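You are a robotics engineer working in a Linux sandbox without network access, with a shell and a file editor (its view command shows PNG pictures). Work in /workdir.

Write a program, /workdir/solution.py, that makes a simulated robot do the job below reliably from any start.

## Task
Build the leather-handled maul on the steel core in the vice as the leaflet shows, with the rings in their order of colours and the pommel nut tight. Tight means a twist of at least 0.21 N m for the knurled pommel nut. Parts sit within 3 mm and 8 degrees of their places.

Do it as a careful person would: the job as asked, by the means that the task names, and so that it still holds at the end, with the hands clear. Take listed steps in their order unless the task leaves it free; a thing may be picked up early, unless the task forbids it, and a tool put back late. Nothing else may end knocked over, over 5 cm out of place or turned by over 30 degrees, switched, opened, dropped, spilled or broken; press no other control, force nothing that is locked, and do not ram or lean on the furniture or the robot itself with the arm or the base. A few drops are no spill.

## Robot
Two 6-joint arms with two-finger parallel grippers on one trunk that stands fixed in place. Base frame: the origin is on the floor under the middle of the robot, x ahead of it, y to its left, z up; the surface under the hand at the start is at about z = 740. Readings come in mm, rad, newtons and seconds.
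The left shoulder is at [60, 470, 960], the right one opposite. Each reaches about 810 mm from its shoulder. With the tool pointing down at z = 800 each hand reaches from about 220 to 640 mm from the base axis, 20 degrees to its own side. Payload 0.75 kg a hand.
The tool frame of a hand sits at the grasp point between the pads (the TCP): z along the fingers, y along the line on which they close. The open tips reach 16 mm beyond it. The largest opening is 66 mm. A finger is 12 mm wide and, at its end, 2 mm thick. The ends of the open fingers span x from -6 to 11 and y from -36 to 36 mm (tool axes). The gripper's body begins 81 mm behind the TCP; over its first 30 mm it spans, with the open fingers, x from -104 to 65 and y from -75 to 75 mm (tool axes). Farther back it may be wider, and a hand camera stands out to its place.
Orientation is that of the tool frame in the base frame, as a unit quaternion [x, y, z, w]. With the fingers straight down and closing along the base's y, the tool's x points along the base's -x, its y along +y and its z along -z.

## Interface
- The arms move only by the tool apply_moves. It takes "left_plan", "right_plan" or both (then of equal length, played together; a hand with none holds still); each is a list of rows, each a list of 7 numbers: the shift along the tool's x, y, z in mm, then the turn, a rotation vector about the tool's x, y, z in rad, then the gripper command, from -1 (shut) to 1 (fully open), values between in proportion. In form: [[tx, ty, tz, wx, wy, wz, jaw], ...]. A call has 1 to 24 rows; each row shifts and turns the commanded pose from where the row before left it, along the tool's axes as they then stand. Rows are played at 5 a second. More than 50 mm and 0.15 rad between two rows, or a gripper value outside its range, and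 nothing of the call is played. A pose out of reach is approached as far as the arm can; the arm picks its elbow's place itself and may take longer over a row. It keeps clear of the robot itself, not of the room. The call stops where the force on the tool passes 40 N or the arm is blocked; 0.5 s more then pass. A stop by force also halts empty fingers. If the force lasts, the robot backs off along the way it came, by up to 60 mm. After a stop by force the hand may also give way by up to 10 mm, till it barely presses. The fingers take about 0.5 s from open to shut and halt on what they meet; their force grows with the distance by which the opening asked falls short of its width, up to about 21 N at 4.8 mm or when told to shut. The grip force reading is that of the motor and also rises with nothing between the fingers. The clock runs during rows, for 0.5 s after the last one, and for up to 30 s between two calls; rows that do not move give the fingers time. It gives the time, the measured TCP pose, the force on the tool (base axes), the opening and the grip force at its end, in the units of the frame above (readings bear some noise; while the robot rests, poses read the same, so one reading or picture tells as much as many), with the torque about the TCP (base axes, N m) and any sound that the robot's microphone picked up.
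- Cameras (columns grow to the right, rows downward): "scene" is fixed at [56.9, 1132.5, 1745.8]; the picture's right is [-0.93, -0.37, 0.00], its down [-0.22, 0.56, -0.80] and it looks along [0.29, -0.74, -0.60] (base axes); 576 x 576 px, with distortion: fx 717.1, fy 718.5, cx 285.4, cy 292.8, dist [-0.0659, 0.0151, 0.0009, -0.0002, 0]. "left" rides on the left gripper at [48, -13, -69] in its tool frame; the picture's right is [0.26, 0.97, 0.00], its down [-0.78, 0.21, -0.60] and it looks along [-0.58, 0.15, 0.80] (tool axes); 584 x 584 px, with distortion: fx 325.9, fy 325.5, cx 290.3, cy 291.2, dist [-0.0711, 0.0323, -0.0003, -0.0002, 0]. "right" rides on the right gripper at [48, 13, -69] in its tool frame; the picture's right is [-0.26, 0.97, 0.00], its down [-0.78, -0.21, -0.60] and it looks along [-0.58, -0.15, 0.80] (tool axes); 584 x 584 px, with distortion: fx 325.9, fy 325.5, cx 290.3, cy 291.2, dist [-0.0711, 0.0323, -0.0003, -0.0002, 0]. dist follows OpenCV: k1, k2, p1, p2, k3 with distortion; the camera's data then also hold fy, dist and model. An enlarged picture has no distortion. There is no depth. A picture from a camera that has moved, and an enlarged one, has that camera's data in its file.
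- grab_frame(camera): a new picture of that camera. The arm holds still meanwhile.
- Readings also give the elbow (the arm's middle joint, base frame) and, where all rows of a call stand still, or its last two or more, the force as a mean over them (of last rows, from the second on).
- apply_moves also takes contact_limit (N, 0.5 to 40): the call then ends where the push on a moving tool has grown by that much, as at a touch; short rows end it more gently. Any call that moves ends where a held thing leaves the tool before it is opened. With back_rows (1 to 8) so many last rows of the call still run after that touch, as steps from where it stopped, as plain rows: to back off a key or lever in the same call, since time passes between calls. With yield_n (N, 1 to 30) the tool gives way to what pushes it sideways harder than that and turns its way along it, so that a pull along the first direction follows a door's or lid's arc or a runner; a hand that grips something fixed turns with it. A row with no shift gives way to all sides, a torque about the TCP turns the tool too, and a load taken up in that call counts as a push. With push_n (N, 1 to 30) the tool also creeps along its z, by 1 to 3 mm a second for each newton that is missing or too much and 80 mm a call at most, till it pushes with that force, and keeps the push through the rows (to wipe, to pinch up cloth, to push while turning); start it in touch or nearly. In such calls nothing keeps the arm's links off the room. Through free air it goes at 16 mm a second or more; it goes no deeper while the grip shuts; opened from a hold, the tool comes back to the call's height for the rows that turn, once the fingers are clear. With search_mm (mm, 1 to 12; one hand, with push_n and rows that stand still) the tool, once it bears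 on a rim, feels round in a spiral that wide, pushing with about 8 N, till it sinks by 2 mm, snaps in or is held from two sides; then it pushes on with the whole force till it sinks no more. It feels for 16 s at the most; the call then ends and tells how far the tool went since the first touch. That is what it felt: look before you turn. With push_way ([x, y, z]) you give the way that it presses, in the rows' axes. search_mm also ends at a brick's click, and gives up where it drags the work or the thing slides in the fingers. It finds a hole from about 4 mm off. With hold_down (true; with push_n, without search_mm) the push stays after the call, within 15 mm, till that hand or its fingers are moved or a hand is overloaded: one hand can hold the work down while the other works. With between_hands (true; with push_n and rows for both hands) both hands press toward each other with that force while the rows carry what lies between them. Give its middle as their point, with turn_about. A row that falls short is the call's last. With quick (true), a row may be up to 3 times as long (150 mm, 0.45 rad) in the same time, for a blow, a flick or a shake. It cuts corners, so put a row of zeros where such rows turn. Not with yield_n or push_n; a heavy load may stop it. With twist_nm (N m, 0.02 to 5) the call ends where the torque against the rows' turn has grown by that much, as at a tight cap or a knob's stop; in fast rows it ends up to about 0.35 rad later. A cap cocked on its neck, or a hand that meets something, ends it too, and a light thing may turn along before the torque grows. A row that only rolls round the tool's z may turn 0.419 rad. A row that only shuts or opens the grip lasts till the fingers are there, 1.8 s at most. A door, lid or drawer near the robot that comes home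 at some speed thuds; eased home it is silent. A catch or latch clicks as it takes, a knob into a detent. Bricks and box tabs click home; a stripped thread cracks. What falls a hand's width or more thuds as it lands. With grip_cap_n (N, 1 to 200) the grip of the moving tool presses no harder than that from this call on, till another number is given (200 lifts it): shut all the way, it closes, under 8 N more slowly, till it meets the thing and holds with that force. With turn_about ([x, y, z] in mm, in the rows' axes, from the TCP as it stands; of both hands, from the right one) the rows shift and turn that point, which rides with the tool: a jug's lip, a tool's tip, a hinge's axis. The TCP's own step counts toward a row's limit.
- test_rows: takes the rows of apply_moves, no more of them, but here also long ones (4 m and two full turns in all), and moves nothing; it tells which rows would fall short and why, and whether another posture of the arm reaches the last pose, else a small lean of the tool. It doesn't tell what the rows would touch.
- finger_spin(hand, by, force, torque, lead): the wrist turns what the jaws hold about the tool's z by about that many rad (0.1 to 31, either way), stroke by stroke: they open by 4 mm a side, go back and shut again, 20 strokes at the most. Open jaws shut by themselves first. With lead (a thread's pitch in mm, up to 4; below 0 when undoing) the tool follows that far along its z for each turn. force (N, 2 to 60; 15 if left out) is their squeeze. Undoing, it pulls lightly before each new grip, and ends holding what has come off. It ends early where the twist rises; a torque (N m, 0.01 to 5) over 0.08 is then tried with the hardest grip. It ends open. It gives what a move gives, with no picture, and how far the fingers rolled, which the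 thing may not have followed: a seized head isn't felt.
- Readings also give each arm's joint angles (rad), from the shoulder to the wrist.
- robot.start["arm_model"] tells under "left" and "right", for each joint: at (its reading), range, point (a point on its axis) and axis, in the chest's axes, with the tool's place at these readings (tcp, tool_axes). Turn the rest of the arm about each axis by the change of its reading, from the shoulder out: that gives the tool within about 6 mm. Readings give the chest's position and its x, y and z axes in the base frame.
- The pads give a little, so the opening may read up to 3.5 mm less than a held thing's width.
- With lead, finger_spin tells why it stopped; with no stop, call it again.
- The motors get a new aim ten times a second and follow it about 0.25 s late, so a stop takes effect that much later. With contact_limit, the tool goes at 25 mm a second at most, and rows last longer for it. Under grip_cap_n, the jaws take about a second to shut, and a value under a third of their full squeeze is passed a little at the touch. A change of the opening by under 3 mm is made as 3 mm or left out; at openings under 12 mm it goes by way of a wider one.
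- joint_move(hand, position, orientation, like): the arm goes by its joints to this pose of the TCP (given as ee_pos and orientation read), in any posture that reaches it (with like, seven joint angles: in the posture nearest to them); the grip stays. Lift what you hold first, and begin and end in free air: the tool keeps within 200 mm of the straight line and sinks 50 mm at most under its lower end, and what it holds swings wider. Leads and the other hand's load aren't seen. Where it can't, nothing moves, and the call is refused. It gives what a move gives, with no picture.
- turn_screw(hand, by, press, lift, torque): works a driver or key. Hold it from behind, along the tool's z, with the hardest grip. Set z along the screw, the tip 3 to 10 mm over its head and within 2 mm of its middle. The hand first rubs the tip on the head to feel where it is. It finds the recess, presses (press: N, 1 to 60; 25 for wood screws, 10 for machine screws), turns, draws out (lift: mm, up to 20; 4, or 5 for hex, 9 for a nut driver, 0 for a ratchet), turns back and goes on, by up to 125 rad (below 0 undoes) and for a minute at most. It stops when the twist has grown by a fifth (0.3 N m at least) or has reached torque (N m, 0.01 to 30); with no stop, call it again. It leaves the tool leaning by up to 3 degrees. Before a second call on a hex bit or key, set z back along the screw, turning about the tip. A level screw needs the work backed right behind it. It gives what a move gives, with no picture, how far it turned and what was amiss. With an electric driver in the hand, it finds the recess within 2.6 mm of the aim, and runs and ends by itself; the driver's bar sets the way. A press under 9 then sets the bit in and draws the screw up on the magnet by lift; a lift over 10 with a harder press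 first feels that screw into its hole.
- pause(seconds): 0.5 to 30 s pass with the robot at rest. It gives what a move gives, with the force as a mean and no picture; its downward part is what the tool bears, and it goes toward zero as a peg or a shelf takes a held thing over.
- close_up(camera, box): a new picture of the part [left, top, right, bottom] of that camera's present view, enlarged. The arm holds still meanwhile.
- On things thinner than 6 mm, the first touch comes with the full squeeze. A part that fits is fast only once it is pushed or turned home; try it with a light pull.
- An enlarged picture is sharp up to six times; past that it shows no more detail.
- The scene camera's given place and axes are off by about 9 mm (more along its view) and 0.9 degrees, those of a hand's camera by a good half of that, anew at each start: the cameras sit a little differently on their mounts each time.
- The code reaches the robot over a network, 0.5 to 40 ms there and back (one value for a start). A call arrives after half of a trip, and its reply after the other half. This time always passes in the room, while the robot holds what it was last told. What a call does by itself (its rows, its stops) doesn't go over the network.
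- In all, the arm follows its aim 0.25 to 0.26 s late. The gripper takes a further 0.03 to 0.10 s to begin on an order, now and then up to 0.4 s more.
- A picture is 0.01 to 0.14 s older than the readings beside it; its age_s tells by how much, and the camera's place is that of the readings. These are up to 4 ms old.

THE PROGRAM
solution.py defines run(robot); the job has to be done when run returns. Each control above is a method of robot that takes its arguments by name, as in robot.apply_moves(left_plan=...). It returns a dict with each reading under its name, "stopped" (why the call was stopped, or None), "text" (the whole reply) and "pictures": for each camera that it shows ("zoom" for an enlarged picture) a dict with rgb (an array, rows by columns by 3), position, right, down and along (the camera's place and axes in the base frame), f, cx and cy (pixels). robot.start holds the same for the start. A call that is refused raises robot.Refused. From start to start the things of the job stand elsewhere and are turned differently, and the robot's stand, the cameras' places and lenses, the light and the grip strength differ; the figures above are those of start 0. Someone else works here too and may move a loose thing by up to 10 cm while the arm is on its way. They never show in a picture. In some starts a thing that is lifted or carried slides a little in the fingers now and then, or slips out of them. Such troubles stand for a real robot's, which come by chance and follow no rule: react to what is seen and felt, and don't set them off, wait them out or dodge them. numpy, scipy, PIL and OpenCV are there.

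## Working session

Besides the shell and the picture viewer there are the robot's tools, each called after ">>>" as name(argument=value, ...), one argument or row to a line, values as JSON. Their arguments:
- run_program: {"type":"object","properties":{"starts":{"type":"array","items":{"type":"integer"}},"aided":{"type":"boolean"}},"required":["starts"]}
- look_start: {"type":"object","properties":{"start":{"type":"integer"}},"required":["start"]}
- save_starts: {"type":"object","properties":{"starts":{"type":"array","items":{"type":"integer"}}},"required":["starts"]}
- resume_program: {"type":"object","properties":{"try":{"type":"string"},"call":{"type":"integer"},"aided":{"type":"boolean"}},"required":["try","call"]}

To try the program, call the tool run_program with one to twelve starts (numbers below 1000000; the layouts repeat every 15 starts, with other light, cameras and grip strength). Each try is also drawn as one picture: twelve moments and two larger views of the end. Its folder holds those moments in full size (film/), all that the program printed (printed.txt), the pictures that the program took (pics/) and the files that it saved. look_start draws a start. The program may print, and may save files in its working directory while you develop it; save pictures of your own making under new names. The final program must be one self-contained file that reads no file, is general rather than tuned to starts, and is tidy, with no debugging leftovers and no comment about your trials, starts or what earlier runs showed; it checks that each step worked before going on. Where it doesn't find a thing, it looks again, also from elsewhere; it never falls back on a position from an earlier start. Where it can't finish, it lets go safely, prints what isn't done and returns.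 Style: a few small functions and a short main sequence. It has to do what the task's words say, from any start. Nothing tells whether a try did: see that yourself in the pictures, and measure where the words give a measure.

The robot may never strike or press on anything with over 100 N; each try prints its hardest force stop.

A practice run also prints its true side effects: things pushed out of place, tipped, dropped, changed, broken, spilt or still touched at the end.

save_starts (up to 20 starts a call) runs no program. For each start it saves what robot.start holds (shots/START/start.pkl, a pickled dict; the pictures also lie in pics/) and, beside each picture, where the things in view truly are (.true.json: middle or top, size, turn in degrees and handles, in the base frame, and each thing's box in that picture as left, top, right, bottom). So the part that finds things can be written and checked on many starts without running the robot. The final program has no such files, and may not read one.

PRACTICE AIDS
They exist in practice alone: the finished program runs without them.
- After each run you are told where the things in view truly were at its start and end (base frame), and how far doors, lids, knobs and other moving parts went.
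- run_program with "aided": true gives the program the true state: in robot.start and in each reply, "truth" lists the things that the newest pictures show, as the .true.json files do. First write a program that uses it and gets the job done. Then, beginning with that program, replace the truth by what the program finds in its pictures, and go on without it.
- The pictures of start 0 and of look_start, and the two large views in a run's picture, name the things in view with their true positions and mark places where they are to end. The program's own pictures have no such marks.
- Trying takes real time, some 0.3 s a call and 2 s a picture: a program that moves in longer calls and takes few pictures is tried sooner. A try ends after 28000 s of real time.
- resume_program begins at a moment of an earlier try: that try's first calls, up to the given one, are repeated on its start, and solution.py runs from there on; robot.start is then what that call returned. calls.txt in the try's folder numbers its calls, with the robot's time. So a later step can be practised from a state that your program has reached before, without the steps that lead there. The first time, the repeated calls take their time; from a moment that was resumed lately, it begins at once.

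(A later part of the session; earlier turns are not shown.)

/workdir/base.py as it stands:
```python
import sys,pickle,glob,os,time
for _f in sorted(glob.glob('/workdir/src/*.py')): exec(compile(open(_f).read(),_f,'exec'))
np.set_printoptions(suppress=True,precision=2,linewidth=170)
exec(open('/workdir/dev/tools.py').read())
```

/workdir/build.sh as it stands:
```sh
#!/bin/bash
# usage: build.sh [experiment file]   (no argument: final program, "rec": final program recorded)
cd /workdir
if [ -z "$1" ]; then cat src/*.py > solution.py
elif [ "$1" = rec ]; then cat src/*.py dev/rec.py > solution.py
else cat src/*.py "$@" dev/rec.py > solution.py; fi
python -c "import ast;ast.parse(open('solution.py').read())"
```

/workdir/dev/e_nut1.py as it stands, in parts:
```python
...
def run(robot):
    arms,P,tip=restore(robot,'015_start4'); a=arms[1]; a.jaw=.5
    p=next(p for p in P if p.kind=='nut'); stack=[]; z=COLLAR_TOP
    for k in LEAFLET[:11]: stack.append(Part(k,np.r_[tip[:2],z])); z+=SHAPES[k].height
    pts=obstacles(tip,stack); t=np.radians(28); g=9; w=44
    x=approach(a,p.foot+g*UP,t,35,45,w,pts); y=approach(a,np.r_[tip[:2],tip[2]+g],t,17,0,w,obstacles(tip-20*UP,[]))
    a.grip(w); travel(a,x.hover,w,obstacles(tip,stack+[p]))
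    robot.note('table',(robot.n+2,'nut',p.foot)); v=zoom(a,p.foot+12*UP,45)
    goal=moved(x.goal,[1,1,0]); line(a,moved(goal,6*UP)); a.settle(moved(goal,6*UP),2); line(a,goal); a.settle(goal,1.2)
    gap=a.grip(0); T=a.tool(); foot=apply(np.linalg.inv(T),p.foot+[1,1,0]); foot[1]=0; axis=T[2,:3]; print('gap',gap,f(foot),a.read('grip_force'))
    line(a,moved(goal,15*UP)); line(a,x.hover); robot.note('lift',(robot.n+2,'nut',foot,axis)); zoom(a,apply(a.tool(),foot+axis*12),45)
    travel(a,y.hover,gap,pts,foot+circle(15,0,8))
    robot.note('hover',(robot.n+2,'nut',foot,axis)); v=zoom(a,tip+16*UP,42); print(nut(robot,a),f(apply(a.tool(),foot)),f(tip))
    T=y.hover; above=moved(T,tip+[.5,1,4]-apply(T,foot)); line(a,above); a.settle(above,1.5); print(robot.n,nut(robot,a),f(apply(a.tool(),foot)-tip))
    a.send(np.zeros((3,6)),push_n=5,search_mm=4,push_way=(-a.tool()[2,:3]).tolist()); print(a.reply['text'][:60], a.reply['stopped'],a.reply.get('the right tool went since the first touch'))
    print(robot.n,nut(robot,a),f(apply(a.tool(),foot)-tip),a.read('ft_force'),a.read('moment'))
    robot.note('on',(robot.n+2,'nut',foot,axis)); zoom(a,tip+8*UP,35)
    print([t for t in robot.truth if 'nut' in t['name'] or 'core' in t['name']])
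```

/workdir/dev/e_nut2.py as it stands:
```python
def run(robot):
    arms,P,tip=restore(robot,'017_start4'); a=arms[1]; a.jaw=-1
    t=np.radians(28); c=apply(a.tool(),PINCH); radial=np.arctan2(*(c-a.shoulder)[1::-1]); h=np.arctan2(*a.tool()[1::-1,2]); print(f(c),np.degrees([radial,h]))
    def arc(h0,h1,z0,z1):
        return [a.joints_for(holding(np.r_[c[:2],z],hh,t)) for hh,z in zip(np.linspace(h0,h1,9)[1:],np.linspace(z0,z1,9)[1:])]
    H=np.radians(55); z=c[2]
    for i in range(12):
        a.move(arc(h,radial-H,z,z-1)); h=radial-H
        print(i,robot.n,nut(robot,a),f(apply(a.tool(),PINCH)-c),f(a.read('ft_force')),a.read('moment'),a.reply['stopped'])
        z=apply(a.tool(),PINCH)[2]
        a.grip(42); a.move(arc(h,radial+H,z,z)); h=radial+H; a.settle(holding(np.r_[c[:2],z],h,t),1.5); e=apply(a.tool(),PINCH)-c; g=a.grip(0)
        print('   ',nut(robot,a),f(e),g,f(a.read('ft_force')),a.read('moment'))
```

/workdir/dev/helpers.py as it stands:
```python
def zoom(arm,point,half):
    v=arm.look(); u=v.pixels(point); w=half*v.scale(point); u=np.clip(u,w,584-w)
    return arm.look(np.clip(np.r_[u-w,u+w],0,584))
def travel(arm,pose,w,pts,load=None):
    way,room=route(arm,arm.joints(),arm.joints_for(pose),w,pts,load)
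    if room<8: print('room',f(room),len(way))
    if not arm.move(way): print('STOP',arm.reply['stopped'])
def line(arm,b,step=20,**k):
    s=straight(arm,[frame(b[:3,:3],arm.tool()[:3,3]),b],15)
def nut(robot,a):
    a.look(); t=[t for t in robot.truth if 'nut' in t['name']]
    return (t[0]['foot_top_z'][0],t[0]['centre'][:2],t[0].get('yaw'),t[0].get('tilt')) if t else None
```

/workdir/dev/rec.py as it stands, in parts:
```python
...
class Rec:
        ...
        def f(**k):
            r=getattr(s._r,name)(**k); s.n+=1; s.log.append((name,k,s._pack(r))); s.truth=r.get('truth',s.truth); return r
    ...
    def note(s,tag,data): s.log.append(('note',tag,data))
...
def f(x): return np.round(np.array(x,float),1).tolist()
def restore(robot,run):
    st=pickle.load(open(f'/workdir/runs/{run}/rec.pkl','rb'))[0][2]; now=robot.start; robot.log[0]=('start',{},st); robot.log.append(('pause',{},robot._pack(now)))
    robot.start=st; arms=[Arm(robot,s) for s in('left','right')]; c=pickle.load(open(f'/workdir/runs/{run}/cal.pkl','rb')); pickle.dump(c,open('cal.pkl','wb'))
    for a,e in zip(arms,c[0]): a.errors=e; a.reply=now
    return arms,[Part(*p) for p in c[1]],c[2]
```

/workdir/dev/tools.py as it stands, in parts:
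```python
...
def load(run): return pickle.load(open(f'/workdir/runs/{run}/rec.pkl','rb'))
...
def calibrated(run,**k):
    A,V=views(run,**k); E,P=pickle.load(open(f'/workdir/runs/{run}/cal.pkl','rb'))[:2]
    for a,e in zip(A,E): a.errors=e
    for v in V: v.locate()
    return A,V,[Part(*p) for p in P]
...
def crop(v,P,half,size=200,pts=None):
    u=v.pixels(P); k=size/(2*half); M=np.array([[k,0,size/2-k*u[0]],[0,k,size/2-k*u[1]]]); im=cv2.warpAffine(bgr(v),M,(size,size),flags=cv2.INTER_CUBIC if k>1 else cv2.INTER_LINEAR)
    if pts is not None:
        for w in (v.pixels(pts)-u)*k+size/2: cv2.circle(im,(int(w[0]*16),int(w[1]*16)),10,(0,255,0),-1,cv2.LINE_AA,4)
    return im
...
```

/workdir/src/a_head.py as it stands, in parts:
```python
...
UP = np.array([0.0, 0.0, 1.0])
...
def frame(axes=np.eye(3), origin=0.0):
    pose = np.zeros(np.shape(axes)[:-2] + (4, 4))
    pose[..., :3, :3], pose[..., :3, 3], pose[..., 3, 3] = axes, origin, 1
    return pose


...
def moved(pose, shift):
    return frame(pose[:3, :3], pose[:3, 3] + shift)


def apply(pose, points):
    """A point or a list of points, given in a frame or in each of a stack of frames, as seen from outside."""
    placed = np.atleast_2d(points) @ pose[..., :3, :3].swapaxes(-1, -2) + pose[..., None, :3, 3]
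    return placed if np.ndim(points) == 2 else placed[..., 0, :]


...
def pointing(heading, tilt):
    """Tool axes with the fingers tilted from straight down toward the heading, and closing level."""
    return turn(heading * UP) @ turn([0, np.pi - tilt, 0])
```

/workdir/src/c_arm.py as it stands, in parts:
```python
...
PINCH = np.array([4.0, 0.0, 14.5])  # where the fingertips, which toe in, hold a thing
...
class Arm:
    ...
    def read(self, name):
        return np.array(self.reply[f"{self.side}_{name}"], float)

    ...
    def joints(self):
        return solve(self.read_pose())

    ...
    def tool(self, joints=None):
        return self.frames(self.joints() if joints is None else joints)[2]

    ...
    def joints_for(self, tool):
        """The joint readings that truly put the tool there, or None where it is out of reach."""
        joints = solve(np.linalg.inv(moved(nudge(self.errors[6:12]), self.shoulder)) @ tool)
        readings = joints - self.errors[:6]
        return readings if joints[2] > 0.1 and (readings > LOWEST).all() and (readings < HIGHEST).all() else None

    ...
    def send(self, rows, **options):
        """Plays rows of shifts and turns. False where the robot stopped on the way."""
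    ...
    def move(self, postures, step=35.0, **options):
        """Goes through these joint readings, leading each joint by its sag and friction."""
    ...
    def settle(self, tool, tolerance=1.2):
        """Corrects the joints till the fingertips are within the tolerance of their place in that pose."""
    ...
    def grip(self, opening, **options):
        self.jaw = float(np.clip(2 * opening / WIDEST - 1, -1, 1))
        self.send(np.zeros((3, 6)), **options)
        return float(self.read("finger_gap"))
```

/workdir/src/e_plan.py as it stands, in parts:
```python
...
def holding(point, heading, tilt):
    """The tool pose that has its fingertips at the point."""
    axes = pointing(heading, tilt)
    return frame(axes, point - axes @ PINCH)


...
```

>>> resume_program(
  try="017_start4",
  call=462,
  aided=true,
)

```text
start 4: the program ran to its end; ended at 1323 s after 105 calls; force stops 0; side effects: none; picture: runs/018_start4/film.png
truly, at the start (base frame, mm): wide brass washer middle [471.0, -274.0, 744.0], turned 51.0 degrees; maul head middle [378.0, -83.0, 775.0], turned -91.0 degrees; tapered brass ferrule middle [598.0, -354.0, 748.0], turned 166.0 degrees; leather handle ring middle [374.0, 11.0, 747.0], turned 60.0 degrees; leather handle ring middle [471.0, 238.0, 747.0], turned 162.0 degrees; leather handle ring middle [285.0, -374.0, 747.0], turned 52.0 degrees; leather handle ring middle [623.0, -247.0, 747.0], turned -59.0 degrees; leather handle ring middle [455.0, 90.0, 747.0], turned -97.0 degrees; leather handle ring middle [486.0, -413.0, 747.0], turned 111.0 degrees; leather handle ring middle [576.0, -103.0, 747.0], turned -98.0 degrees; steel butt ring middle [549.0, -231.0, 745.0], turned -39.0 degrees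; knurled pommel nut middle [352.0, -294.0, 751.0], turned 48.0 degrees
truly, at the end (base frame, mm): wide brass washer middle [465.0, -130.0, 778.0], turned 96.0 degrees; maul head middle [465.0, -130.0, 818.0], turned -112.0 degrees; tapered brass ferrule middle [465.0, -131.0, 861.0], turned -159.0 degrees; leather handle ring middle [465.0, -130.0, 890.0], turned 145.0 degrees; knurled pommel nut middle [358.0, -294.0, 751.0], turned 68.0 degrees; leather rosette middle [525.0, -555.0, 757.0], turned -90.0 degrees; leather overlay strip middle [585.0, -585.0, 757.0], turned -90.0 degrees; sunburst concho middle [525.0, -615.0, 753.0], turned -90.0 degrees; maul leaflet middle [797.0, -170.0, 873.0], turned -90.0 degrees; leather rosette middle [525.0, -675.0, 757.0], turned -90.0 degrees
[402.2, -296.8, 954.5] [26.8534589  -8.01115933]
0 1 (740.0, [358.0, -294.0], 68.0, 0) [0.4, -3.9, -7.1] [-1.2, -1.8, -1.7] [0.04 0.05 0.05] None
    (740.0, [358.0, -294.0], 68.0, 0) [0.6, -0.8, -7.3] 0.0 [-2.2, -0.7, -1.5] [0.02 0.05 0.05]
1 10 (740.0, [358.0, -294.0], 68.0, 0) [-0.1, 0.6, -7.1] [-1.8, -2.9, -1.4] [-0.01  0.    0.05] None
    (740.0, [358.0, -294.0], 68.0, 0) [-0.5, 0.7, -7.4] 0.0 [-1.4, -0.1, 0.3] [ 0.04 -0.01 -0.05]
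2 18 (740.0, [358.0, -294.0], 68.0, 0) [-0.2, -1.6, -9.1] [-1.5, -1.8, -2.1] [0.06 0.01 0.03] None
    (740.0, [358.0, -294.0], 68.0, 0) [-1.1, 0.8, -9.4] 0.0 [-2.8, 0.1, 0.2] [-0.04 -0.03 -0.05]
3 26 (740.0, [358.0, -294.0], 68.0, 0) [0.8, -1.4, -11.1] [-1.5, -2.7, -1.0] [ 0.05 -0.03  0.04] None
    (740.0, [358.0, -294.0], 68.0, 0) [-0.4, 1.0, -11.1] 0.0 [-2.5, 0.7, -0.1] [-0.05 -0.04  0.  ]
4 34 (740.0, [358.0, -294.0], 68.0, 0) [1.3, -1.6, -12.0] [-2.3, -2.4, -0.3] [ 0.   -0.06  0.02] None
    (740.0, [358.0, -294.0], 68.0, 0) [-0.4, 1.1, -12.3] 0.0 [-2.3, -0.6, -0.5] [-0.01 -0.02 -0.01]
5 42 (740.0, [358.0, -294.0], 68.0, 0) [-0.3, -1.2, -13.9] [-2.7, -2.6, 0.1] [0.06 0.02 0.02] None
    (740.0, [358.0, -294.0], 68.0, 0) [-0.4, 1.1, -14.3] 0.0 [-2.6, -0.3, -1.0] [ 0.    0.06 -0.05]
6 50 (740.0, [358.0, -294.0], 68.0, 0) [0.6, -1.6, -15.4] [-1.8, -2.3, -0.8] [ 0.02 -0.03  0.07] None
    (740.0, [358.0, -294.0], 68.0, 0) [-1.2, 0.9, -15.3] 0.0 [-2.2, -0.5, 0.1] [ 0.    0.02 -0.03]
7 58 (740.0, [358.0, -294.0], 68.0, 0) [1.0, -0.7, -16.5] [-2.4, -2.4, -0.9] [ 0.05 -0.05  0.04] None
    (740.0, [358.0, -294.0], 68.0, 0) [0.2, 0.6, -16.5] 0.0 [-2.8, 0.0, -0.8] [ 0.   -0.06 -0.05]
8 66 (740.0, [358.0, -294.0], 68.0, 0) [0.6, -1.7, -17.7] [-2.7, -1.6, -0.3] [-0.01  0.03  0.04] None
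    (740.0, [358.0, -294.0], 68.0, 0) [-1.0, 0.7, -17.9] 0.0 [-2.6, 0.7, 0.3] [-0.04 -0.04  0.01]
9 76 (740.0, [358.0, -294.0], 68.0, 0) [-0.1, -1.5, -19.1] [-2.0, -2.8, -0.1] [0.06 0.01 0.06] None
    (740.0, [358.0, -294.0], 68.0, 0) [-0.9, 0.0, -19.7] 0.0 [-2.7, 0.4, -0.9] [-0.01 -0.05 -0.05]
10 86 (740.0, [358.0, -294.0], 68.0, 0) [1.0, -0.1, -19.4] [-1.3, -1.9, -0.8] [0.06 0.05 0.05] None
    (740.0, [358.0, -294.0], 68.0, 0) [0.3, -0.5, -19.2] 0.0 [-1.8, -1.0, -0.1] [ 0.01  0.07 -0.05]
11 97 (740.0, [358.0, -294.0], 68.0, 0) [-1.2, -2.1, -21.3] [-1.9, -2.3, 0.2] [0.04 0.02 0.02] None
    (740.0, [358.0, -294.0], 68.0, 0) [-0.1, -0.0, -21.4] 0.0 [3.3, 1.9, -0.5] [0.02 0.05 0.01]
```

```bash
cd /workdir && sed -n '432,466p' runs/018_start4/calls.txt | cut -c1-100 > /tmp/a; sed -n '432,466p' runs/017_start4/calls.txt | cut -c1-100 > /tmp/b; paste /tmp/a /tmp/b; ls runs/018_start4/film
```

```text
432 981.3 s grab_frame	432 981.3 s grab_frame
433 981.4 s close_up	433 981.4 s close_up
434 982.7 s apply_moves	434 982.7 s apply_moves
435 983.8 s apply_moves	435 983.8 s apply_moves
436 986.5 s apply_moves	436 986.5 s apply_moves
437 986.5 s grab_frame	437 986.5 s grab_frame
438 987.8 s apply_moves	438 987.8 s apply_moves
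439 993.1 s apply_moves	439 993.1 s apply_moves
440 998.4 s apply_moves	440 998.4 s apply_moves
441 999.5 s apply_moves	441 999.5 s apply_moves
442 999.5 s grab_frame	442 999.5 s grab_frame
443 999.5 s close_up	443 999.5 s close_up
444 1002.7 s apply_moves	444 1002.7 s apply_moves
445 1004.0 s apply_moves	445 1004.0 s apply_moves
446 1005.3 s apply_moves	446 1005.3 s apply_moves
447 1006.6 s apply_moves	447 1006.6 s apply_moves
448 1008.1 s apply_moves	448 1008.1 s apply_moves
449 1009.5 s apply_moves	449 1009.5 s apply_moves
450 1009.5 s grab_frame	450 1009.5 s grab_frame
451 1009.5 s close_up	451 1009.5 s close_up
452 1014.9 s apply_moves	452 1014.9 s apply_moves
453 1016.4 s apply_moves	453 1020.2 s apply_moves
454 1018.5 s apply_moves	454 1022.3 s apply_moves
455 1018.5 s grab_frame	455 1022.3 s grab_frame
456 1018.6 s close_up	456 1022.3 s close_up
457 1018.6 s grab_frame	457 1022.4 s grab_frame
458 1020.1 s apply_moves	458 1023.9 s apply_moves
459 1021.5 s apply_moves	459 1025.2 s apply_moves
460 1021.5 s grab_frame	460 1025.2 s grab_frame
461 1034.0 s apply_moves	461 1042.8 s apply_moves
462 1034.0 s grab_frame	462 1042.8 s grab_frame
463 1037.2 s apply_moves	463 1042.8 s grab_frame
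464 1037.2 s grab_frame	464 1042.9 s close_up
465 1038.5 s apply_moves	
466 1043.8 s apply_moves	
00_987s.png
01_1039s.png
02_1039s.png
03_1098s.png
04_1098s.png
05_1158s.png
06_1158s.png
07_1220s.png
08_1220s.png
09_1288s.png
10_1288s.png
11_1323s.png
```

```bash
cd /workdir && python - <<'EOF'
s=open('dev/e_nut1.py').read()
s=s[s.index('def run'):s.index("    robot.note('on'")]
s=s.replace("print(a.reply['text'][:60], a.reply","print(a.reply")
t=open('dev/e_nut2.py').read().split('\n',2)[2]
open('dev/e_nut3.py','w').write(s+"    if a.read('finger_gap')<10: return\n"+t)
EOF
./build.sh dev/helpers.py dev/e_nut3.py
```

```text
(no output)
```

>>> resume_program(
  try="015_start4",
  call=437,
  aided=true,
)

```text
start 4: the program ran to its end; ended at 1317 s after 128 calls; force stops 0; side effects: maul nut is still touched; picture: runs/019_start4/film.png
truly, at the start (base frame, mm): wide brass washer middle [471.0, -274.0, 744.0], turned 51.0 degrees; maul head middle [378.0, -83.0, 775.0], turned -91.0 degrees; tapered brass ferrule middle [598.0, -354.0, 748.0], turned 166.0 degrees; leather handle ring middle [374.0, 11.0, 747.0], turned 60.0 degrees; leather handle ring middle [471.0, 238.0, 747.0], turned 162.0 degrees; leather handle ring middle [285.0, -374.0, 747.0], turned 52.0 degrees; leather handle ring middle [623.0, -247.0, 747.0], turned -59.0 degrees; leather handle ring middle [455.0, 90.0, 747.0], turned -97.0 degrees; leather handle ring middle [486.0, -413.0, 747.0], turned 111.0 degrees; leather handle ring middle [576.0, -103.0, 747.0], turned -98.0 degrees; steel butt ring middle [549.0, -231.0, 745.0], turned -39.0 degrees; knurled pommel nut middle [352.0, -294.0, 751.0], turned 48.0 degrees
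truly, at the end (base frame, mm): wide brass washer middle [465.0, -130.0, 778.0], turned 96.0 degrees; maul head middle [465.0, -130.0, 818.0], turned -112.0 degrees; tapered brass ferrule middle [465.0, -131.0, 861.0], turned -159.0 degrees; leather handle ring middle [465.0, -130.0, 876.0], turned 61.0 degrees; leather handle ring middle [465.0, -130.0, 890.0], turned 145.0 degrees; leather handle ring middle [465.0, -130.0, 931.0], turned 109.0 degrees; leather handle ring middle [465.0, -130.0, 918.0], turned -41.0 degrees; leather handle ring middle [465.0, -130.0, 904.0], turned -126.0 degrees; leather handle ring middle [465.0, -130.0, 945.0], turned 178.0 degrees; leather handle ring middle [465.0, -130.0, 959.0], turned -152.0 degrees; steel butt ring middle [465.0, -130.0, 971.0], turned -26.0 degrees; knurled pommel nut middle [465.0, -130.0, 992.0], turned -80.0 degrees; maul leaflet middle [797.0, -170.0, 873.0], turned -90.0 degrees
3 -1.9  5.6] [ 0.07 -0.09  0.1 ]
[468.0, -123.4, 994.5] [40.34459834 39.41358008]
0 27 (985.0, [465.0, -130.0], 59.0, 0) [0.2, -0.9, -0.6] [-3.7, -5.4, 3.9] [ 0.36 -0.11  0.11] None
    (985.0, [465.0, -130.0], 58.0, 0) [-0.1, 0.2, 0.6] 29.3 [-2.1, -2.7, 2.3] [-0.18  0.07  0.07]
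1 38 (985.0, [465.0, -130.0], -54.0, 0) [0.6, -0.9, -0.2] [-4.8, -6.5, -1.2] [ 0.19 -0.07  0.11] None
    (985.0, [465.0, -130.0], -55.0, 0) [0.4, -0.3, -0.4] 29.3 [-5.8, -4.1, 0.0] [ 0.06 -0.27 -0.07]
2 47 (985.0, [465.0, -130.0], -165.0, 0) [-0.3, -0.9, -1.1] [-4.4, -5.1, 0.3] [-0.13 -0.04  0.09] None
    (985.0, [465.0, -130.0], -165.0, 0) [-0.4, -1.1, -1.5] 29.0 [-7.1, -3.5, 0.5] [ 0.04 -0.18 -0.08]
3 55 (984.0, [465.0, -130.0], 88.0, 0) [-0.3, -0.6, -2.5] [-6.2, -7.1, 0.1] [0.23 0.12 0.07] None
    (984.0, [465.0, -130.0], 87.0, 0) [0.3, 0.6, -2.7] 29.0 [-4.4, -2.5, 0.3] [ 0.03  0.   -0.02]
4 63 (984.0, [465.0, -130.0], -25.0, 0) [0.7, -1.1, -3.4] [-2.6, -5.3, -0.1] [ 0.1  -0.04  0.09] None
    (984.0, [465.0, -130.0], -26.0, 0) [-0.2, 0.0, -3.0] 29.3 [-2.6, -1.9, 3.3] [-0.09  0.16  0.1 ]
5 72 (983.0, [465.0, -130.0], -136.0, 0) [0.3, -1.1, -4.0] [-5.9, -6.2, -1.1] [ 0.2  -0.14  0.08] None
    (983.0, [465.0, -130.0], -136.0, 0) [-0.1, -0.1, -4.1] 29.0 [-2.3, -1.6, 2.4] [-0.15  0.12 -0.07]
6 80 (983.0, [465.0, -130.0], 117.0, 0) [-0.2, -0.8, -5.0] [-5.6, -6.4, -1.4] [ 0.36 -0.13  0.1 ] None
    (983.0, [465.0, -130.0], 117.0, 0) [-0.9, -0.7, -5.9] 29.0 [-5.1, -2.4, 0.6] [ 0.05 -0.28 -0.07]
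7 88 (982.0, [465.0, -130.0], 5.0, 0) [-0.4, -0.6, -6.5] [-4.0, -5.6, -0.5] [0.11 0.1  0.11] None
    (982.0, [465.0, -130.0], 5.0, 0) [-0.9, -0.8, -6.3] 29.3 [-3.0, -2.5, -0.2] [-0.01 -0.09 -0.02]
8 98 (982.0, [465.0, -130.0], -105.0, 0) [-0.7, -0.7, -7.2] [-5.3, -5.7, -0.5] [0.09 0.08 0.1 ] None
    (982.0, [465.0, -130.0], -105.0, 0) [0.5, -0.3, -7.0] 29.0 [-5.2, -2.6, 0.8] [ 0.03 -0.05 -0.09]
9 106 (981.0, [465.0, -130.0], 148.0, 0) [-0.3, -0.8, -7.9] [-4.1, -4.5, -0.9] [ 0.14 -0.04  0.09] None
    (981.0, [465.0, -130.0], 145.0, 0) [0.7, 0.1, -8.3] 28.7 [-5.2, -2.6, -0.2] [ 0.05  0.02 -0.04]
10 114 (981.0, [465.0, -130.0], 32.0, 0) [0.7, -1.1, -8.9] [-3.2, -4.1, -0.8] [0.02 0.15 0.1 ] None
    (981.0, [465.0, -130.0], 32.0, 0) [0.0, -1.2, -8.2] 29.3 [-6.3, -3.3, 0.2] [ 0.07 -0.27 -0.09]
11 122 (980.0, [465.0, -130.0], -80.0, 0) [-0.8, -0.6, -9.1] [-5.2, -6.6, 0.0] [ 0.17 -0.09  0.08] None
    (980.0, [465.0, -130.0], -80.0, 0) [0.5, 0.1, -9.3] 29.0 [-4.2, -2.1, 1.8] [-0.08  0.19 -0.05]
```

```bash
cd /workdir && python - <<'EOF'
s=open('dev/e_nut3.py').read()
s=s[:s.index("    H=np.radians(55)")]
s+='''    H=np.radians(55); z=c[2]; fine=0
    for i in range(30):
        n=nut(robot,a)
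        if n[0]>977: a.move(arc(h,radial-H,z,z-.46)); print(i,nut(robot,a)[::2],a.read('moment')[2],end='|')
        else:
            fine+=1; print()
            for h1 in np.linspace(h,radial-H,8)[1:]:
                a.move(arc(h,h1,z,z)[3::4]); h=h1; print('  ',i,round(np.degrees(np.arctan2(*a.tool()[1::-1,2])-h1)),nut(robot,a)[::2],a.read('moment')[2],a.reply['stopped'] or '',a.reply.get('sound',''),end='|')
            if fine>5: break
        h=radial-H; z-=.46
        a.grip(42); a.move(arc(h,radial+H,z,z)); h=radial+H; a.settle(holding(np.r_[c[:2],z],h,t),1.5); g=a.grip(0)
    print(a.reply['text'][-300:])
'''
open('dev/e_nut4.py','w').write(s)
EOF
./build.sh dev/helpers.py dev/e_nut4.py
```

```text
(no output)
```

>>> resume_program(
  try="015_start4",
  call=437,
  aided=true,
)

```text
start 4: the program ran to its end; ended at 1641 s after 307 calls; force stops 1, the hardest at 41 N; side effects: maul nut is still touched; picture: runs/020_start4/film.png
truly, at the start (base frame, mm): wide brass washer middle [471.0, -274.0, 744.0], turned 51.0 degrees; maul head middle [378.0, -83.0, 775.0], turned -91.0 degrees; tapered brass ferrule middle [598.0, -354.0, 748.0], turned 166.0 degrees; leather handle ring middle [374.0, 11.0, 747.0], turned 60.0 degrees; leather handle ring middle [471.0, 238.0, 747.0], turned 162.0 degrees; leather handle ring middle [285.0, -374.0, 747.0], turned 52.0 degrees; leather handle ring middle [623.0, -247.0, 747.0], turned -59.0 degrees; leather handle ring middle [455.0, 90.0, 747.0], turned -97.0 degrees; leather handle ring middle [486.0, -413.0, 747.0], turned 111.0 degrees; leather handle ring middle [576.0, -103.0, 747.0], turned -98.0 degrees; steel butt ring middle [549.0, -231.0, 745.0], turned -39.0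 degrees; knurled pommel nut middle [352.0, -294.0, 751.0], turned 48.0 degrees
truly, at the end (base frame, mm): wide brass washer middle [465.0, -130.0, 778.0], turned 92.0 degrees; maul head middle [465.0, -130.0, 818.0], turned -119.0 degrees; tapered brass ferrule middle [465.0, -130.0, 861.0], turned -168.0 degrees; leather handle ring middle [465.0, -130.0, 876.0], turned 52.0 degrees; leather handle ring middle [465.0, -130.0, 890.0], turned 136.0 degrees; leather handle ring middle [465.0, -130.0, 932.0], turned 94.0 degrees; leather handle ring middle [465.0, -130.0, 918.0], turned -53.0 degrees; leather handle ring middle [465.0, -130.0, 904.0], turned -135.0 degrees; leather handle ring middle [465.0, -130.0, 946.0], turned 159.0 degrees; leather handle ring middle [465.0, -130.0, 960.0], turned -175.0 degrees; steel butt ring middle [465.0, -130.0, 972.0], turned -53.0 degrees; knurled pommel nut middle [465.0, -130.0, 988.0], turned 57.0 degrees; maul leaflet middle [797.0, -170.0, 873.0], turned -90.0 degrees
gap 29.3 [8.7, 0.0, 21.1] 32.9
room -6.9 2
(1001.0, [462.0, -132.0], 105.0, 1) [464.9, -126.4, 1002.2] [467.5, -124.5, 988.7]
20 (993.0, [466.0, -129.0], 105.0, 1) [1.0, 1.8, 5.1]
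None [-0.1, -0.1, -0.3]
22 (986.0, [465.0, -130.0], 111.0, 0) [1.7, 1.6, -2.6] [7.1 3.9 2.7] [0.29 0.03 0.1 ]
[469.9, -122.4, 994.2] [40.30248066 38.67045599]
0 (985.0, 59.0) 0.02|1 (985.0, -46.0) 0.09|2 (985.0, -152.0) 0.12|3 (984.0, 91.0) 0.08|4 (984.0, -28.0) 0.1|5 (983.0, -141.0) 0.08|6 (983.0, 104.0) 0.11|7 (982.0, -2.0) 0.1|8 (982.0, -119.0) 0.08|9 (981.0, 122.0) 0.11|10 (981.0, 4.0) 0.08|11 (980.0, -112.0) 0.07|12 (980.0, 135.0) 0.08|13 (979.0, 27.0) 0.08|14 (979.0, -90.0) 0.13|15 (978.0, 150.0) 0.08|16 (978.0, 35.0) 0.04|17 (977.0, -78.0) 0.09|
   18 1 (977.0, -94.0) 0.11  |   18 0 (977.0, -110.0) 0.05  |   18 1 (977.0, -118.0) 0.07  |   18 0 (977.0, -135.0) 0.1  |   18 0 (977.0, -150.0) 0.05  |   18 0 (977.0, -165.0) 0.1  |   18 -1 (977.0, 179.0) 0.12  |
   19 1 (977.0, 157.0) 0.12  |   19 1 (977.0, 141.0) 0.08  |   19 0 (977.0, 125.0) 0.06  |   19 0 (977.0, 109.0) 0.1  |   19 0 (977.0, 94.0) 0.15  |   19 -1 (977.0, 82.0) 0.2  |   19 -1 (977.0, 81.0) 0.15  |
   20 0 (977.0, 79.0) 0.19  |   20 0 (977.0, 78.0) 0.25  |   20 0 (977.0, 76.0) 0.16  |   20 0 (977.0, 73.0) -0.03  |   20 0 (977.0, 73.0) 0.2  |   20 -1 (977.0, 73.0) 0.19  |   20 -1 (977.0, 72.0) 0.22  |
   21 0 (977.0, 71.0) 0.28  |   21 0 (977.0, 70.0) 0.27  |   21 0 (977.0, 68.0) 0.26  |   21 15 (977.0, 68.0) -0.08 stopped in row 2 (right hand): the force on the tool passed its limit at 41 N (the readings are from after the stop); the commanded pose is now the measured one |   21 2 (977.0, 67.0) 0.18  |   21 1 (977.0, 65.0) 0.17  |   21 0 (977.0, 65.0) -0.13  |
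   22 0 (977.0, 65.0) 0.21  |   22 0 (977.0, 63.0) 0.23  |   22 0 (977.0, 62.0) 0.04  |   22 1 (977.0, 62.0) 0.03  |   22 -1 (977.0, 62.0) 0.26  |   22 0 (977.0, 61.0) 0.28  |   22 -1 (977.0, 61.0) 0.24  |
   23 1 (977.0, 60.0) 0.13  |   23 0 (977.0, 59.0) 0.32  |   23 0 (977.0, 59.0) 0.11  |   23 0 (977.0, 58.0) 0.24  |   23 0 (977.0, 58.0) 0.18  |   23 -1 (977.0, 57.0) 0.28  |   23 0 (977.0, 57.0) 0.25  | [0.86, 0.476, 0.0, 1.178, -0.496, 1.323, 1.159]
right_elbow: [183.9, -326.0, 1198.9]
right joints allow a turn about the tool's z of: [1.745, -4.189]
chest position: [0.0, -0.1, 959.9]
chest axes: [[1.0, 0.0, -0.0001], [0.0, 1.0, 0.0001], [0.0001, -0.0001, 1.0]]
stops so far: 1, the hardest at 41 N
```

```bash
cd /workdir && cat > /tmp/m.py <<'EOF'
from base import *
run='020_start4'
A,V,P=calibrated(run); a=A[1]
L=[e for e in load(run) if e[0]!='note']
c=np.array([469.9,-122.4,994.2])
for i,(n,k,r) in enumerate(L):
    if n=='apply_moves' and 228<i<285:
        a.reply=r; T=a.tool()
        print(i,len(k['right_plan']),'h',round(np.degrees(np.arctan2(*T[1::-1,2]))),(apply(T,PINCH)-c).round(1),'q',a.joints().round(2)[3:],'F',a.read('ft_force').round(),'M',a.read('moment'),a.read('finger_gap'),a.read('grip_force'),'STOP' if r['stopped'] else '')
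W=[v for v in V if v.call>228][::5][:8]
cv2.imwrite('v/m.png',np.vstack([np.hstack([crop(v,c,110,300) for v in W[k:k+4]]) for k in(0,4)]))
EOF
python - < /tmp/m.py
```

```text
229 9 h 33 [ 3.8  2.3 -9.7] q [-0.14  0.93  0.18] F [13. 13. -8.] M [ 0.2  -0.28 -0.03] 28.4 32.5 
231 9 h 17 [-3.2 -2.1 -7.9] q [-0.32  1.02  0.55] F [ 7.  8. -9.] M [ 0.22 -0.12  0.2 ] 29.3 33.0 
233 9 h 0 [-6.5 -1.6 -7.7] q [-0.42  1.18  0.88] F [-3. -2. -3.] M [0.2  0.03 0.19] 28.7 33.1 
235 9 h -16 [-2.6 -1.6 -7.8] q [-0.5   1.34  1.16] F [-10.  -6.   0.] M [0.03 0.03 0.22] 29.3 33.0 
237 3 h -17 [ 4.7 -7.1 -7. ] q [-0.52  1.34  1.17] F [-4. -3. -1.] M [-0.01  0.02  0.03] 42.3 0.0 
238 24 h 48 [  2.4  -3.3 -11.4] q [ 0.05  0.95 -0.25] F [-3. -2. -1.] M [ 0.01 -0.07 -0.06] 42.3 0.1 
239 20 h 95 [ 3.2 -2.6 -9.5] q [ 0.42  1.32 -1.25] F [-3. -2. -1.] M [-0.04  0.01 -0.06] 42.3 0.0 
240 4 h 95 [ 1.5 -0.8 -9.5] q [ 0.41  1.32 -1.25] F [-3. -2. -1.] M [-0.03  0.02 -0.04] 42.3 0.0 
241 4 h 95 [ 0.2  1.7 -9.3] q [ 0.42  1.32 -1.25] F [-1. -0.  2.] M [-0.04  0.04  0.01] 42.3 0.0 
242 4 h 95 [ 0.2  1.8 -9.3] q [ 0.42  1.32 -1.25] F [-2. -1. -1.] M [-0.03  0.01  0.  ] 42.3 0.1 
243 4 h 95 [-0.   2.  -9.2] q [ 0.42  1.32 -1.25] F [-3. -2.  0.] M [ 0.05 -0.04 -0.06] 42.3 0.1 
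244 4 h 96 [-0.6  1.9 -9.4] q [ 0.42  1.32 -1.25] F [-3. -3. -0.] M [ 0.04 -0.01 -0.01] 42.3 0.1 
245 4 h 95 [-0.9  1.7 -9.3] q [ 0.42  1.32 -1.25] F [ 5.  3. -0.] M [ 0.02  0.   -0.05] 42.3 0.0 
246 3 h 96 [-3.2  1.5 -9.3] q [ 0.42  1.33 -1.25] F [ 3.  2. -0.] M [ 0.01  0.27 -0.05] 29.0 33.2 
248 9 h 80 [-1.6  5.  -9.3] q [ 0.35  1.14 -0.99] F [3. 3. 1.] M [-0.09  0.04  0.28] 28.7 32.7 
250 9 h 64 [ 1.9  7.4 -9. ] q [ 0.23  1.   -0.63] F [12. 12.  0.] M [0.11 0.09 0.27] 27.8 33.1 
252 9 h 48 [ 5.3  7.6 -9. ] q [ 0.06  0.92 -0.26] F [26. 26.  0.] M [ 0.05 -0.14  0.26] 27.0 32.9 
254 9 h 47 [ 6.4  8.4 -8.7] q [ 0.05  0.91 -0.23] F [4. 3. 0.] M [ 0.09 -0.02 -0.08] 26.7 32.8 STOP
256 14 h 18 [10.   1.9 -6.7] q [-0.32  0.99  0.54] F [14.  7. -0.] M [ 0.28 -0.25  0.18] 26.4 33.4 
258 9 h 2 [11.9 -2.4 -6.9] q [-0.45  1.12  0.89] F [25. 13. -5.] M [ 0.39 -0.37  0.17] 25.5 33.1 
260 10 h -15 [ 8.1 -6.  -7. ] q [-0.51  1.32  1.17] F [27. 13. -5.] M [ 0.3  -0.37 -0.13] 27.5 33.3 
262 3 h -20 [-23.3   3.4 -16.2] q [-0.48  1.39  1.17] F [2. 4. 0.] M [-0.01 -0.04 -0.02] 41.5 0.0 
263 24 h 46 [ -0.7  -4.2 -11.3] q [ 0.03  0.95 -0.18] F [-0. -0. -1.] M [ 0.03 -0.04 -0.05] 41.5 0.1 
264 21 h 96 [ -0.7  -3.9 -10.8] q [ 0.41  1.33 -1.25] F [-5. -2. -0.] M [-0.02 -0.02 -0.04] 41.5 0.0 
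265 4 h 94 [ 2.9 -1.3 -9.6] q [ 0.41  1.32 -1.25] F [-4. -3. -2.] M [ 0.01 -0.06  0.02] 41.5 0.0 
266 4 h 95 [  0.7  -0.4 -11.8] q [ 0.41  1.32 -1.25] F [2. 1. 1.] M [-0.08  0.01  0.  ] 41.5 0.0 
267 4 h 96 [ -0.9  -0.2 -11. ] q [ 0.41  1.33 -1.25] F [-4. -2. -2.] M [ 0.02 -0.03 -0.05] 41.5 0.1 
268 3 h 97 [ -2.7   0.1 -10.9] q [ 0.41  1.34 -1.25] F [-2. -2.  2.] M [-0.03  0.2  -0.04] 29.3 33.0 
270 10 h 79 [ -1.8   3.9 -11.1] q [ 0.34  1.15 -0.97] F [3. 1. 1.] M [0.03 0.07 0.21] 28.4 33.1 
272 9 h 64 [  0.9   5.8 -10.9] q [ 0.23  1.   -0.64] F [ 9.  9. -3.] M [0.07 0.05 0.23] 28.7 33.3 
274 9 h 49 [  3.1   5.1 -10.2] q [ 0.06  0.92 -0.25] F [16. 17. -6.] M [ 0.21 -0.18  0.04] 28.4 33.4 
276 9 h 33 [ 0.1 -0.  -9.5] q [-0.14  0.94  0.16] F [14. 14. -8.] M [ 0.25 -0.26  0.03] 29.3 33.0 
278 9 h 16 [-4.4 -2.5 -8.9] q [-0.32  1.03  0.55] F [ 5.  6. -6.] M [ 0.34 -0.01  0.26] 28.7 32.9 
280 9 h 1 [-5.7 -1.6 -8.8] q [-0.42  1.17  0.88] F [-5. -2. -2.] M [0.1  0.06 0.28] 29.3 33.0 
282 9 h -15 [-1.7 -1.7 -9. ] q [-0.5   1.33  1.16] F [-8. -4.  2.] M [-0.1   0.28  0.24] 28.7 32.8 
284 3 h -16 [ 3.6 -6.5 -9.2] q [-0.51  1.33  1.17] F [-3. -3. -1.] M [-0.05  0.08  0.05] 41.8 0.1 Traceback (most recent call last):
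  File "<stdin>", line 11, in <module>
    return _nx.concatenate(arrs, 0, dtype=dtype, casting=casting)
           ~~~~~~~~~~~~~~~^^^^^^^^^^^^^^^^^^^^^^^^^^^^^^^^^^^^^^^
ValueError: all the input array dimensions except for the concatenation axis must match exactly, but along dimension 1, the array at index 0 has size 1200 and the array at index 1 has size 600
```

```bash
cd /workdir && cat > /tmp/m.py <<'EOF'
from base import *
run='020_start4'
L=[e for e in load(run) if e[0]!='note']
for i,(n,k,r) in enumerate(L):
    if 160<i<185: print(i,i+436,n,round(r.get('clock',0),1),r.get('right_finger_gap'),[ (t['foot_top_z'][0],t['yaw']) for t in r.get('truth',[]) if 'nut' in t['name']] if n=='grab_frame' else '')
EOF
python - < /tmp/m.py; sed -n '600,603p' runs/020_start4/calls.txt
```

```text
161 597 apply_moves 1406.2 29.0 
162 598 grab_frame 0 None [(978.0, 148.0)]
163 599 apply_moves 1411.8 29.0 
164 600 apply_moves 1416.3 29.0 
165 601 grab_frame 0 None [(978.0, 35.0)]
166 602 apply_moves 1417.6 42.0 
167 603 apply_moves 1423.0 42.0 
168 604 apply_moves 1427.5 42.0 
169 605 apply_moves 1428.8 29.3 
170 606 grab_frame 0 None [(978.0, 32.0)]
171 607 apply_moves 1434.1 29.3 
172 608 apply_moves 1438.6 29.3 
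173 609 grab_frame 0 None [(977.0, -78.0)]
174 610 apply_moves 1440.0 42.3 
175 611 apply_moves 1445.4 42.3 
176 612 apply_moves 1449.9 42.3 
177 613 apply_moves 1451.2 29.3 
178 614 grab_frame 0 None [(977.0, -79.0)]
179 615 apply_moves 1453.8 29.3 
180 616 grab_frame 0 None [(977.0, -94.0)]
181 617 apply_moves 1456.1 29.0 
182 618 grab_frame 0 None [(977.0, -110.0)]
183 619 apply_moves 1458.5 28.7 
184 620 grab_frame 0 None [(977.0, -118.0)]
600 1416.3 s apply_moves
601 1416.3 s grab_frame
602 1417.6 s apply_moves
603 1423.0 s apply_moves
```

```bash
cd /workdir && cat > dev/e_nut5.py <<'EOF'
def run(robot):
    arms,P,tip=restore(robot,'015_start4'); a=arms[1]; a.jaw=.3
    n=nut(robot,a); print(n,f(apply(a.tool(),PINCH)))
    if n is None or n[0]<900: return
    c=np.array([468.8,-123.2,tip[2]-12+7]); radial=np.arctan2(*(c-a.shoulder)[1::-1])
    T=holding(c,radial,0); T=moved(T,-T[:3,0]*-2); print(a.joints_for(T))
    line(a,moved(a.tool(),20*UP)); a.move([a.joints_for(moved(T,15*UP))]); line(a,T); a.settle(T,1); print(f(apply(a.tool(),PINCH)-c),nut(robot,a))
    for tq in (.15,.22,.3,.5):
        a.reply=robot.finger_spin(hand='right',by=6,force=15,torque=tq,lead=1.5)
        print({k:v for k,v in a.reply.items() if not k.startswith(('left','chest','pict','text','truth','right_j','right j','right_el','right_o'))}); print(nut(robot,a),f(apply(a.tool(),PINCH)-c))
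EOF
./build.sh dev/helpers.py dev/e_nut5.py
```

```text
(no output)
```

>>> resume_program(
  try="020_start4",
  call=610,
  aided=true,
)

```text
start 4: the program ran to its end; ended at 1678 s after 18 calls; force stops 0; side effects: none; picture: runs/021_start4/film.png
truly, at the start (base frame, mm): wide brass washer middle [471.0, -274.0, 744.0], turned 51.0 degrees; maul head middle [378.0, -83.0, 775.0], turned -91.0 degrees; tapered brass ferrule middle [598.0, -354.0, 748.0], turned 166.0 degrees; leather handle ring middle [374.0, 11.0, 747.0], turned 60.0 degrees; leather handle ring middle [471.0, 238.0, 747.0], turned 162.0 degrees; leather handle ring middle [285.0, -374.0, 747.0], turned 52.0 degrees; leather handle ring middle [623.0, -247.0, 747.0], turned -59.0 degrees; leather handle ring middle [455.0, 90.0, 747.0], turned -97.0 degrees; leather handle ring middle [486.0, -413.0, 747.0], turned 111.0 degrees; leather handle ring middle [576.0, -103.0, 747.0], turned -98.0 degrees; steel butt ring middle [549.0, -231.0, 745.0], turned -39.0 degrees; knurled pommel nut middle [352.0, -294.0, 751.0], turned 48.0 degrees
truly, at the end (base frame, mm): wide brass washer middle [465.0, -130.0, 778.0], turned 95.0 degrees; maul head middle [465.0, -129.0, 818.0], turned -114.0 degrees; tapered brass ferrule middle [465.0, -130.0, 861.0], turned -162.0 degrees; leather handle ring middle [465.0, -130.0, 876.0], turned 54.0 degrees; leather handle ring middle [465.0, -130.0, 890.0], turned 40.0 degrees; leather handle ring middle [465.0, -130.0, 932.0], turned -46.0 degrees; leather handle ring middle [465.0, -130.0, 918.0], turned 164.0 degrees; leather handle ring middle [465.0, -130.0, 904.0], turned 92.0 degrees; leather handle ring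 middle [465.0, -130.0, 945.0], turned -19.0 degrees; steel butt ring middle [465.0, -130.0, 971.0], turned 112.0 degrees; knurled pommel nut middle [465.0, -130.0, 988.0], turned -5.0 degrees; maul leaflet middle [797.0, -170.0, 873.0], turned -90.0 degrees; leather rosette middle [525.0, -555.0, 757.0], turned -90.0 degrees
(977.0, [465.0, -130.0], -78.0, 0) [472.2, -123.5, 986.4]
[ 0.70704113  0.9241432   0.46907958 -0.04412971  1.78122295 -0.0413178 ]
[-0.8, -2.2, 1.6] (977.0, [465.0, -130.0], -78.0, 0)
{'stopped': None, 'clock': 1536.8, 'right_ee_pos': [469.8, -134.2, 967.8], 'right_ft_force': [1.1, 1.4, -1.3], 'right_mean force': [1.12, 1.1, -1.37], 'right_moment': [-0.02, -0.06, 0.05], 'right_finger_gap': 65.8, 'right_grip_force': 0.1, 'fingers rolled': 2.915, 'strokes': 5}
(977.0, [465.0, -130.0], 132.0, 0) [3.3, 0.4, -30.0]
{'stopped': 'the twist at the wrist rose to the torque asked for', 'clock': 1586.8, 'right_ee_pos': [468.3, -133.2, 965.0], 'right_ft_force': [0.3, 0.2, 0.0], 'right_mean force': [0.18, 0.32, 0.3], 'right_moment': [-0.04, 0.03, -0.07], 'right_finger_gap': 66.1, 'right_grip_force': 0.0, 'fingers rolled': 2.583, 'strokes': 4}
(977.0, [465.0, -130.0], 72.0, 0) [-2.9, 2.1, -32.8]
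{'stopped': 'the twist at the wrist rose to the torque asked for', 'clock': 1604.2, 'right_ee_pos': [468.0, -133.5, 964.6], 'right_ft_force': [-0.9, -1.4, -1.0], 'right_mean force': [-1.31, -1.37, -0.99], 'right_moment': [0.03, 0.01, -0.03], 'right_finger_gap': 48.1, 'right_grip_force': 0.0, 'fingers rolled': 0.524, 'strokes': 2}
(976.0, [465.0, -130.0], 41.0, 0) [-4.7, 0.5, -33.2]
{'stopped': 'the grip shut on nothing', 'clock': 1677.8, 'right_ee_pos': [465.0, -175.8, 937.7], 'right_ft_force': [2.2, 1.4, 0.7], 'right_mean force': [2.07, 1.7, 0.72], 'right_moment': [-0.06, 0.0, -0.02], 'right_finger_gap': 0.0, 'right_grip_force': 18.7, 'fingers rolled': 4.555, 'strokes': 3}
(976.0, [465.0, -130.0], -5.0, 0) [-3.7, -39.9, -60.3]
```

```bash
cd /workdir && cat > dev/e_nut6.py <<'EOF'
def run(robot):
    arms,P,tip=restore(robot,'015_start4'); a=arms[1]; a.jaw=.3
    c=np.array([468.8,-123.2,tip[2]-12+6]); radial=np.arctan2(*(c-a.shoulder)[1::-1])
    def pose(h,t=0): 
        R=pointing(radial+np.radians(h),t); return frame(R,c-R@[2.5,0,14.5])
    T=pose(70)
    line(a,moved(a.tool(),20*UP)); a.move([a.joints_for(moved(T,15*UP))]); line(a,T); a.settle(T,1)
    def go(h):
        a.move([a.joints_for(pose(h))]); return a.read('moment')[2]
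    print('free',[float(go(h)) for h in(60,50,40,30)]); go(80); a.settle(pose(80),1); a.grip(0); go(0); go(-60); a.grip(42)
    for k in range(4):
        go(60); a.settle(pose(60),1); print('\ngap',a.grip(0),f(apply(a.tool(),PINCH)-c),nut(robot,a)[2])
        for h in range(52,-10,-8):
            m=go(h); print(round(np.degrees(np.arctan2(*-a.tool()[1::-1,0])-radial)-h),m,int(nut(robot,a)[2]),end=' | ')
        print(a.read('finger_gap'),f(apply(a.tool(),PINCH)-c),f(a.read('ft_force')))
        a.grip(42)
EOF
./build.sh dev/helpers.py dev/e_nut6.py
```

```text
(no output)
```

>>> resume_program(
  try="020_start4",
  call=610,
  aided=true,
)

```text
start 4: the program ran to its end; ended at 1578 s after 120 calls; force stops 0; side effects: maul nut is still touched; picture: runs/022_start4/film.png
truly, at the start (base frame, mm): wide brass washer middle [471.0, -274.0, 744.0], turned 51.0 degrees; maul head middle [378.0, -83.0, 775.0], turned -91.0 degrees; tapered brass ferrule middle [598.0, -354.0, 748.0], turned 166.0 degrees; leather handle ring middle [374.0, 11.0, 747.0], turned 60.0 degrees; leather handle ring middle [471.0, 238.0, 747.0], turned 162.0 degrees; leather handle ring middle [285.0, -374.0, 747.0], turned 52.0 degrees; leather handle ring middle [623.0, -247.0, 747.0], turned -59.0 degrees; leather handle ring middle [455.0, 90.0, 747.0], turned -97.0 degrees; leather handle ring middle [486.0, -413.0, 747.0], turned 111.0 degrees; leather handle ring middle [576.0, -103.0, 747.0], turned -98.0 degrees; steel butt ring middle [549.0, -231.0, 745.0], turned -39.0 degrees; knurled pommel nut middle [352.0, -294.0, 751.0], turned 48.0 degrees
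truly, at the end (base frame, mm): wide brass washer middle [465.0, -130.0, 778.0], turned 93.0 degrees; maul head middle [465.0, -130.0, 818.0], turned -117.0 degrees; tapered brass ferrule middle [465.0, -130.0, 861.0], turned -166.0 degrees; leather handle ring middle [465.0, -130.0, 876.0], turned 54.0 degrees; leather handle ring middle [465.0, -130.0, 890.0], turned 138.0 degrees; leather handle ring middle [465.0, -130.0, 932.0], turned 96.0 degrees; leather handle ring middle [465.0, -130.0, 918.0], turned -51.0 degrees; leather handle ring middle [465.0, -130.0, 904.0], turned -133.0 degrees; leather handle ring middle [465.0, -130.0, 946.0], turned 162.0 degrees; leather handle ring middle [465.0, -130.0, 960.0], turned -171.0 degrees; steel butt ring middle [465.0, -130.0, 972.0], turned -49.0 degrees; knurled pommel nut middle [465.0, -130.0, 988.0], turned 63.0 degrees; maul leaflet middle [797.0, -170.0, 873.0], turned -90.0 degrees
free [0.04, 0.03, 0.05, 0.02]

gap 28.4 [-1.2, -2.5, -1.4] 144.0
0 0.05 136 | 0 0.09 128 | 0 0.12 120 | 0 0.09 112 | 0 0.12 106 | 0 0.16 99 | 0 0.18 93 | 0 0.19 92 | 29.3 [-0.3, 0.3, -1.5] [-5.3, -3.2, -11.7]

gap 29.0 [-1.4, -1.3, 0.6] 92.0
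1 0.18 89 | 0 0.13 89 | 0 0.18 89 | 0 0.25 85 | 0 0.35 80 | 0 0.36 76 | 0 0.42 73 | -1 -0.19 73 | 28.7 [1.9, 1.1, 0.5] [10.1, 11.9, 0.3]

gap 29.3 [-0.6, -3.1, 4.0] 73.0
0 0.03 73 | 1 0.3 72 | 0 0.23 71 | 0 0.23 71 | 0 0.0 71 | 1 0.45 70 | 0 0.39 68 | 0 0.22 67 | 28.7 [2.4, 1.6, 1.0] [18.4, 19.3, 10.4]

gap 29.3 [-2.0, -0.3, -0.6] 67.0
1 0.25 67 | 0 0.17 67 | 0 0.37 65 | 0 0.29 65 | 0 0.21 64 | 0 0.14 64 | 0 0.39 63 | 0 0.27 63 | 29.3 [-1.7, -0.9, 0.0] [-6.2, -2.3, -0.2]
```

```bash
cd /workdir && cat > dev/e_nut7.py <<'EOF'
def run(robot):
    arms,P,tip=restore(robot,'015_start4'); a=arms[1]; a.jaw=.3
    c=np.array([468.8,-123.2,tip[2]-12+7]); radial=np.arctan2(*(c-a.shoulder)[1::-1])
    def pose(h,t=0): 
        R=pointing(radial+np.radians(h),t); return frame(R,c-R@[0,0,14.5])
    T=pose(70)
    line(a,moved(a.tool(),20*UP)); a.move([a.joints_for(moved(T,15*UP))]); line(a,T); a.settle(T,1)
    def go(h):
        a.move([a.joints_for(pose(h))]); return a.read('moment')[2]
    go(80); a.settle(pose(80),1); a.grip(0); go(0); go(-80); a.grip(42)
    for k in range(3):
        go(60); a.settle(pose(60),1); print('\ngap',a.grip(0),f(apply(a.tool(),PINCH)-c),nut(robot,a)[2],f(a.read('ft_force')))
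        q0=a.joints()[5]
        for i in range(1,15):
            a.send(np.array([[0,0,0,0,0,.07],[0]*6,[0]*6])); m=[a.read('moment')[2]]
            for _ in range(2): a.reply=robot.pause(seconds=.5); m.append(a.read('moment')[2])
            print(int((q0+.07*i-a.joints()[5])*1000),*[int(x*100) for x in m],'@',int(nut(robot,a)[2]),end=' | ')
        print(a.read('finger_gap'),f(apply(a.tool(),PINCH)-c),f(a.read('ft_force')))
        a.grip(42)
EOF
./build.sh dev/helpers.py dev/e_nut7.py
```

```text
(no output)
```

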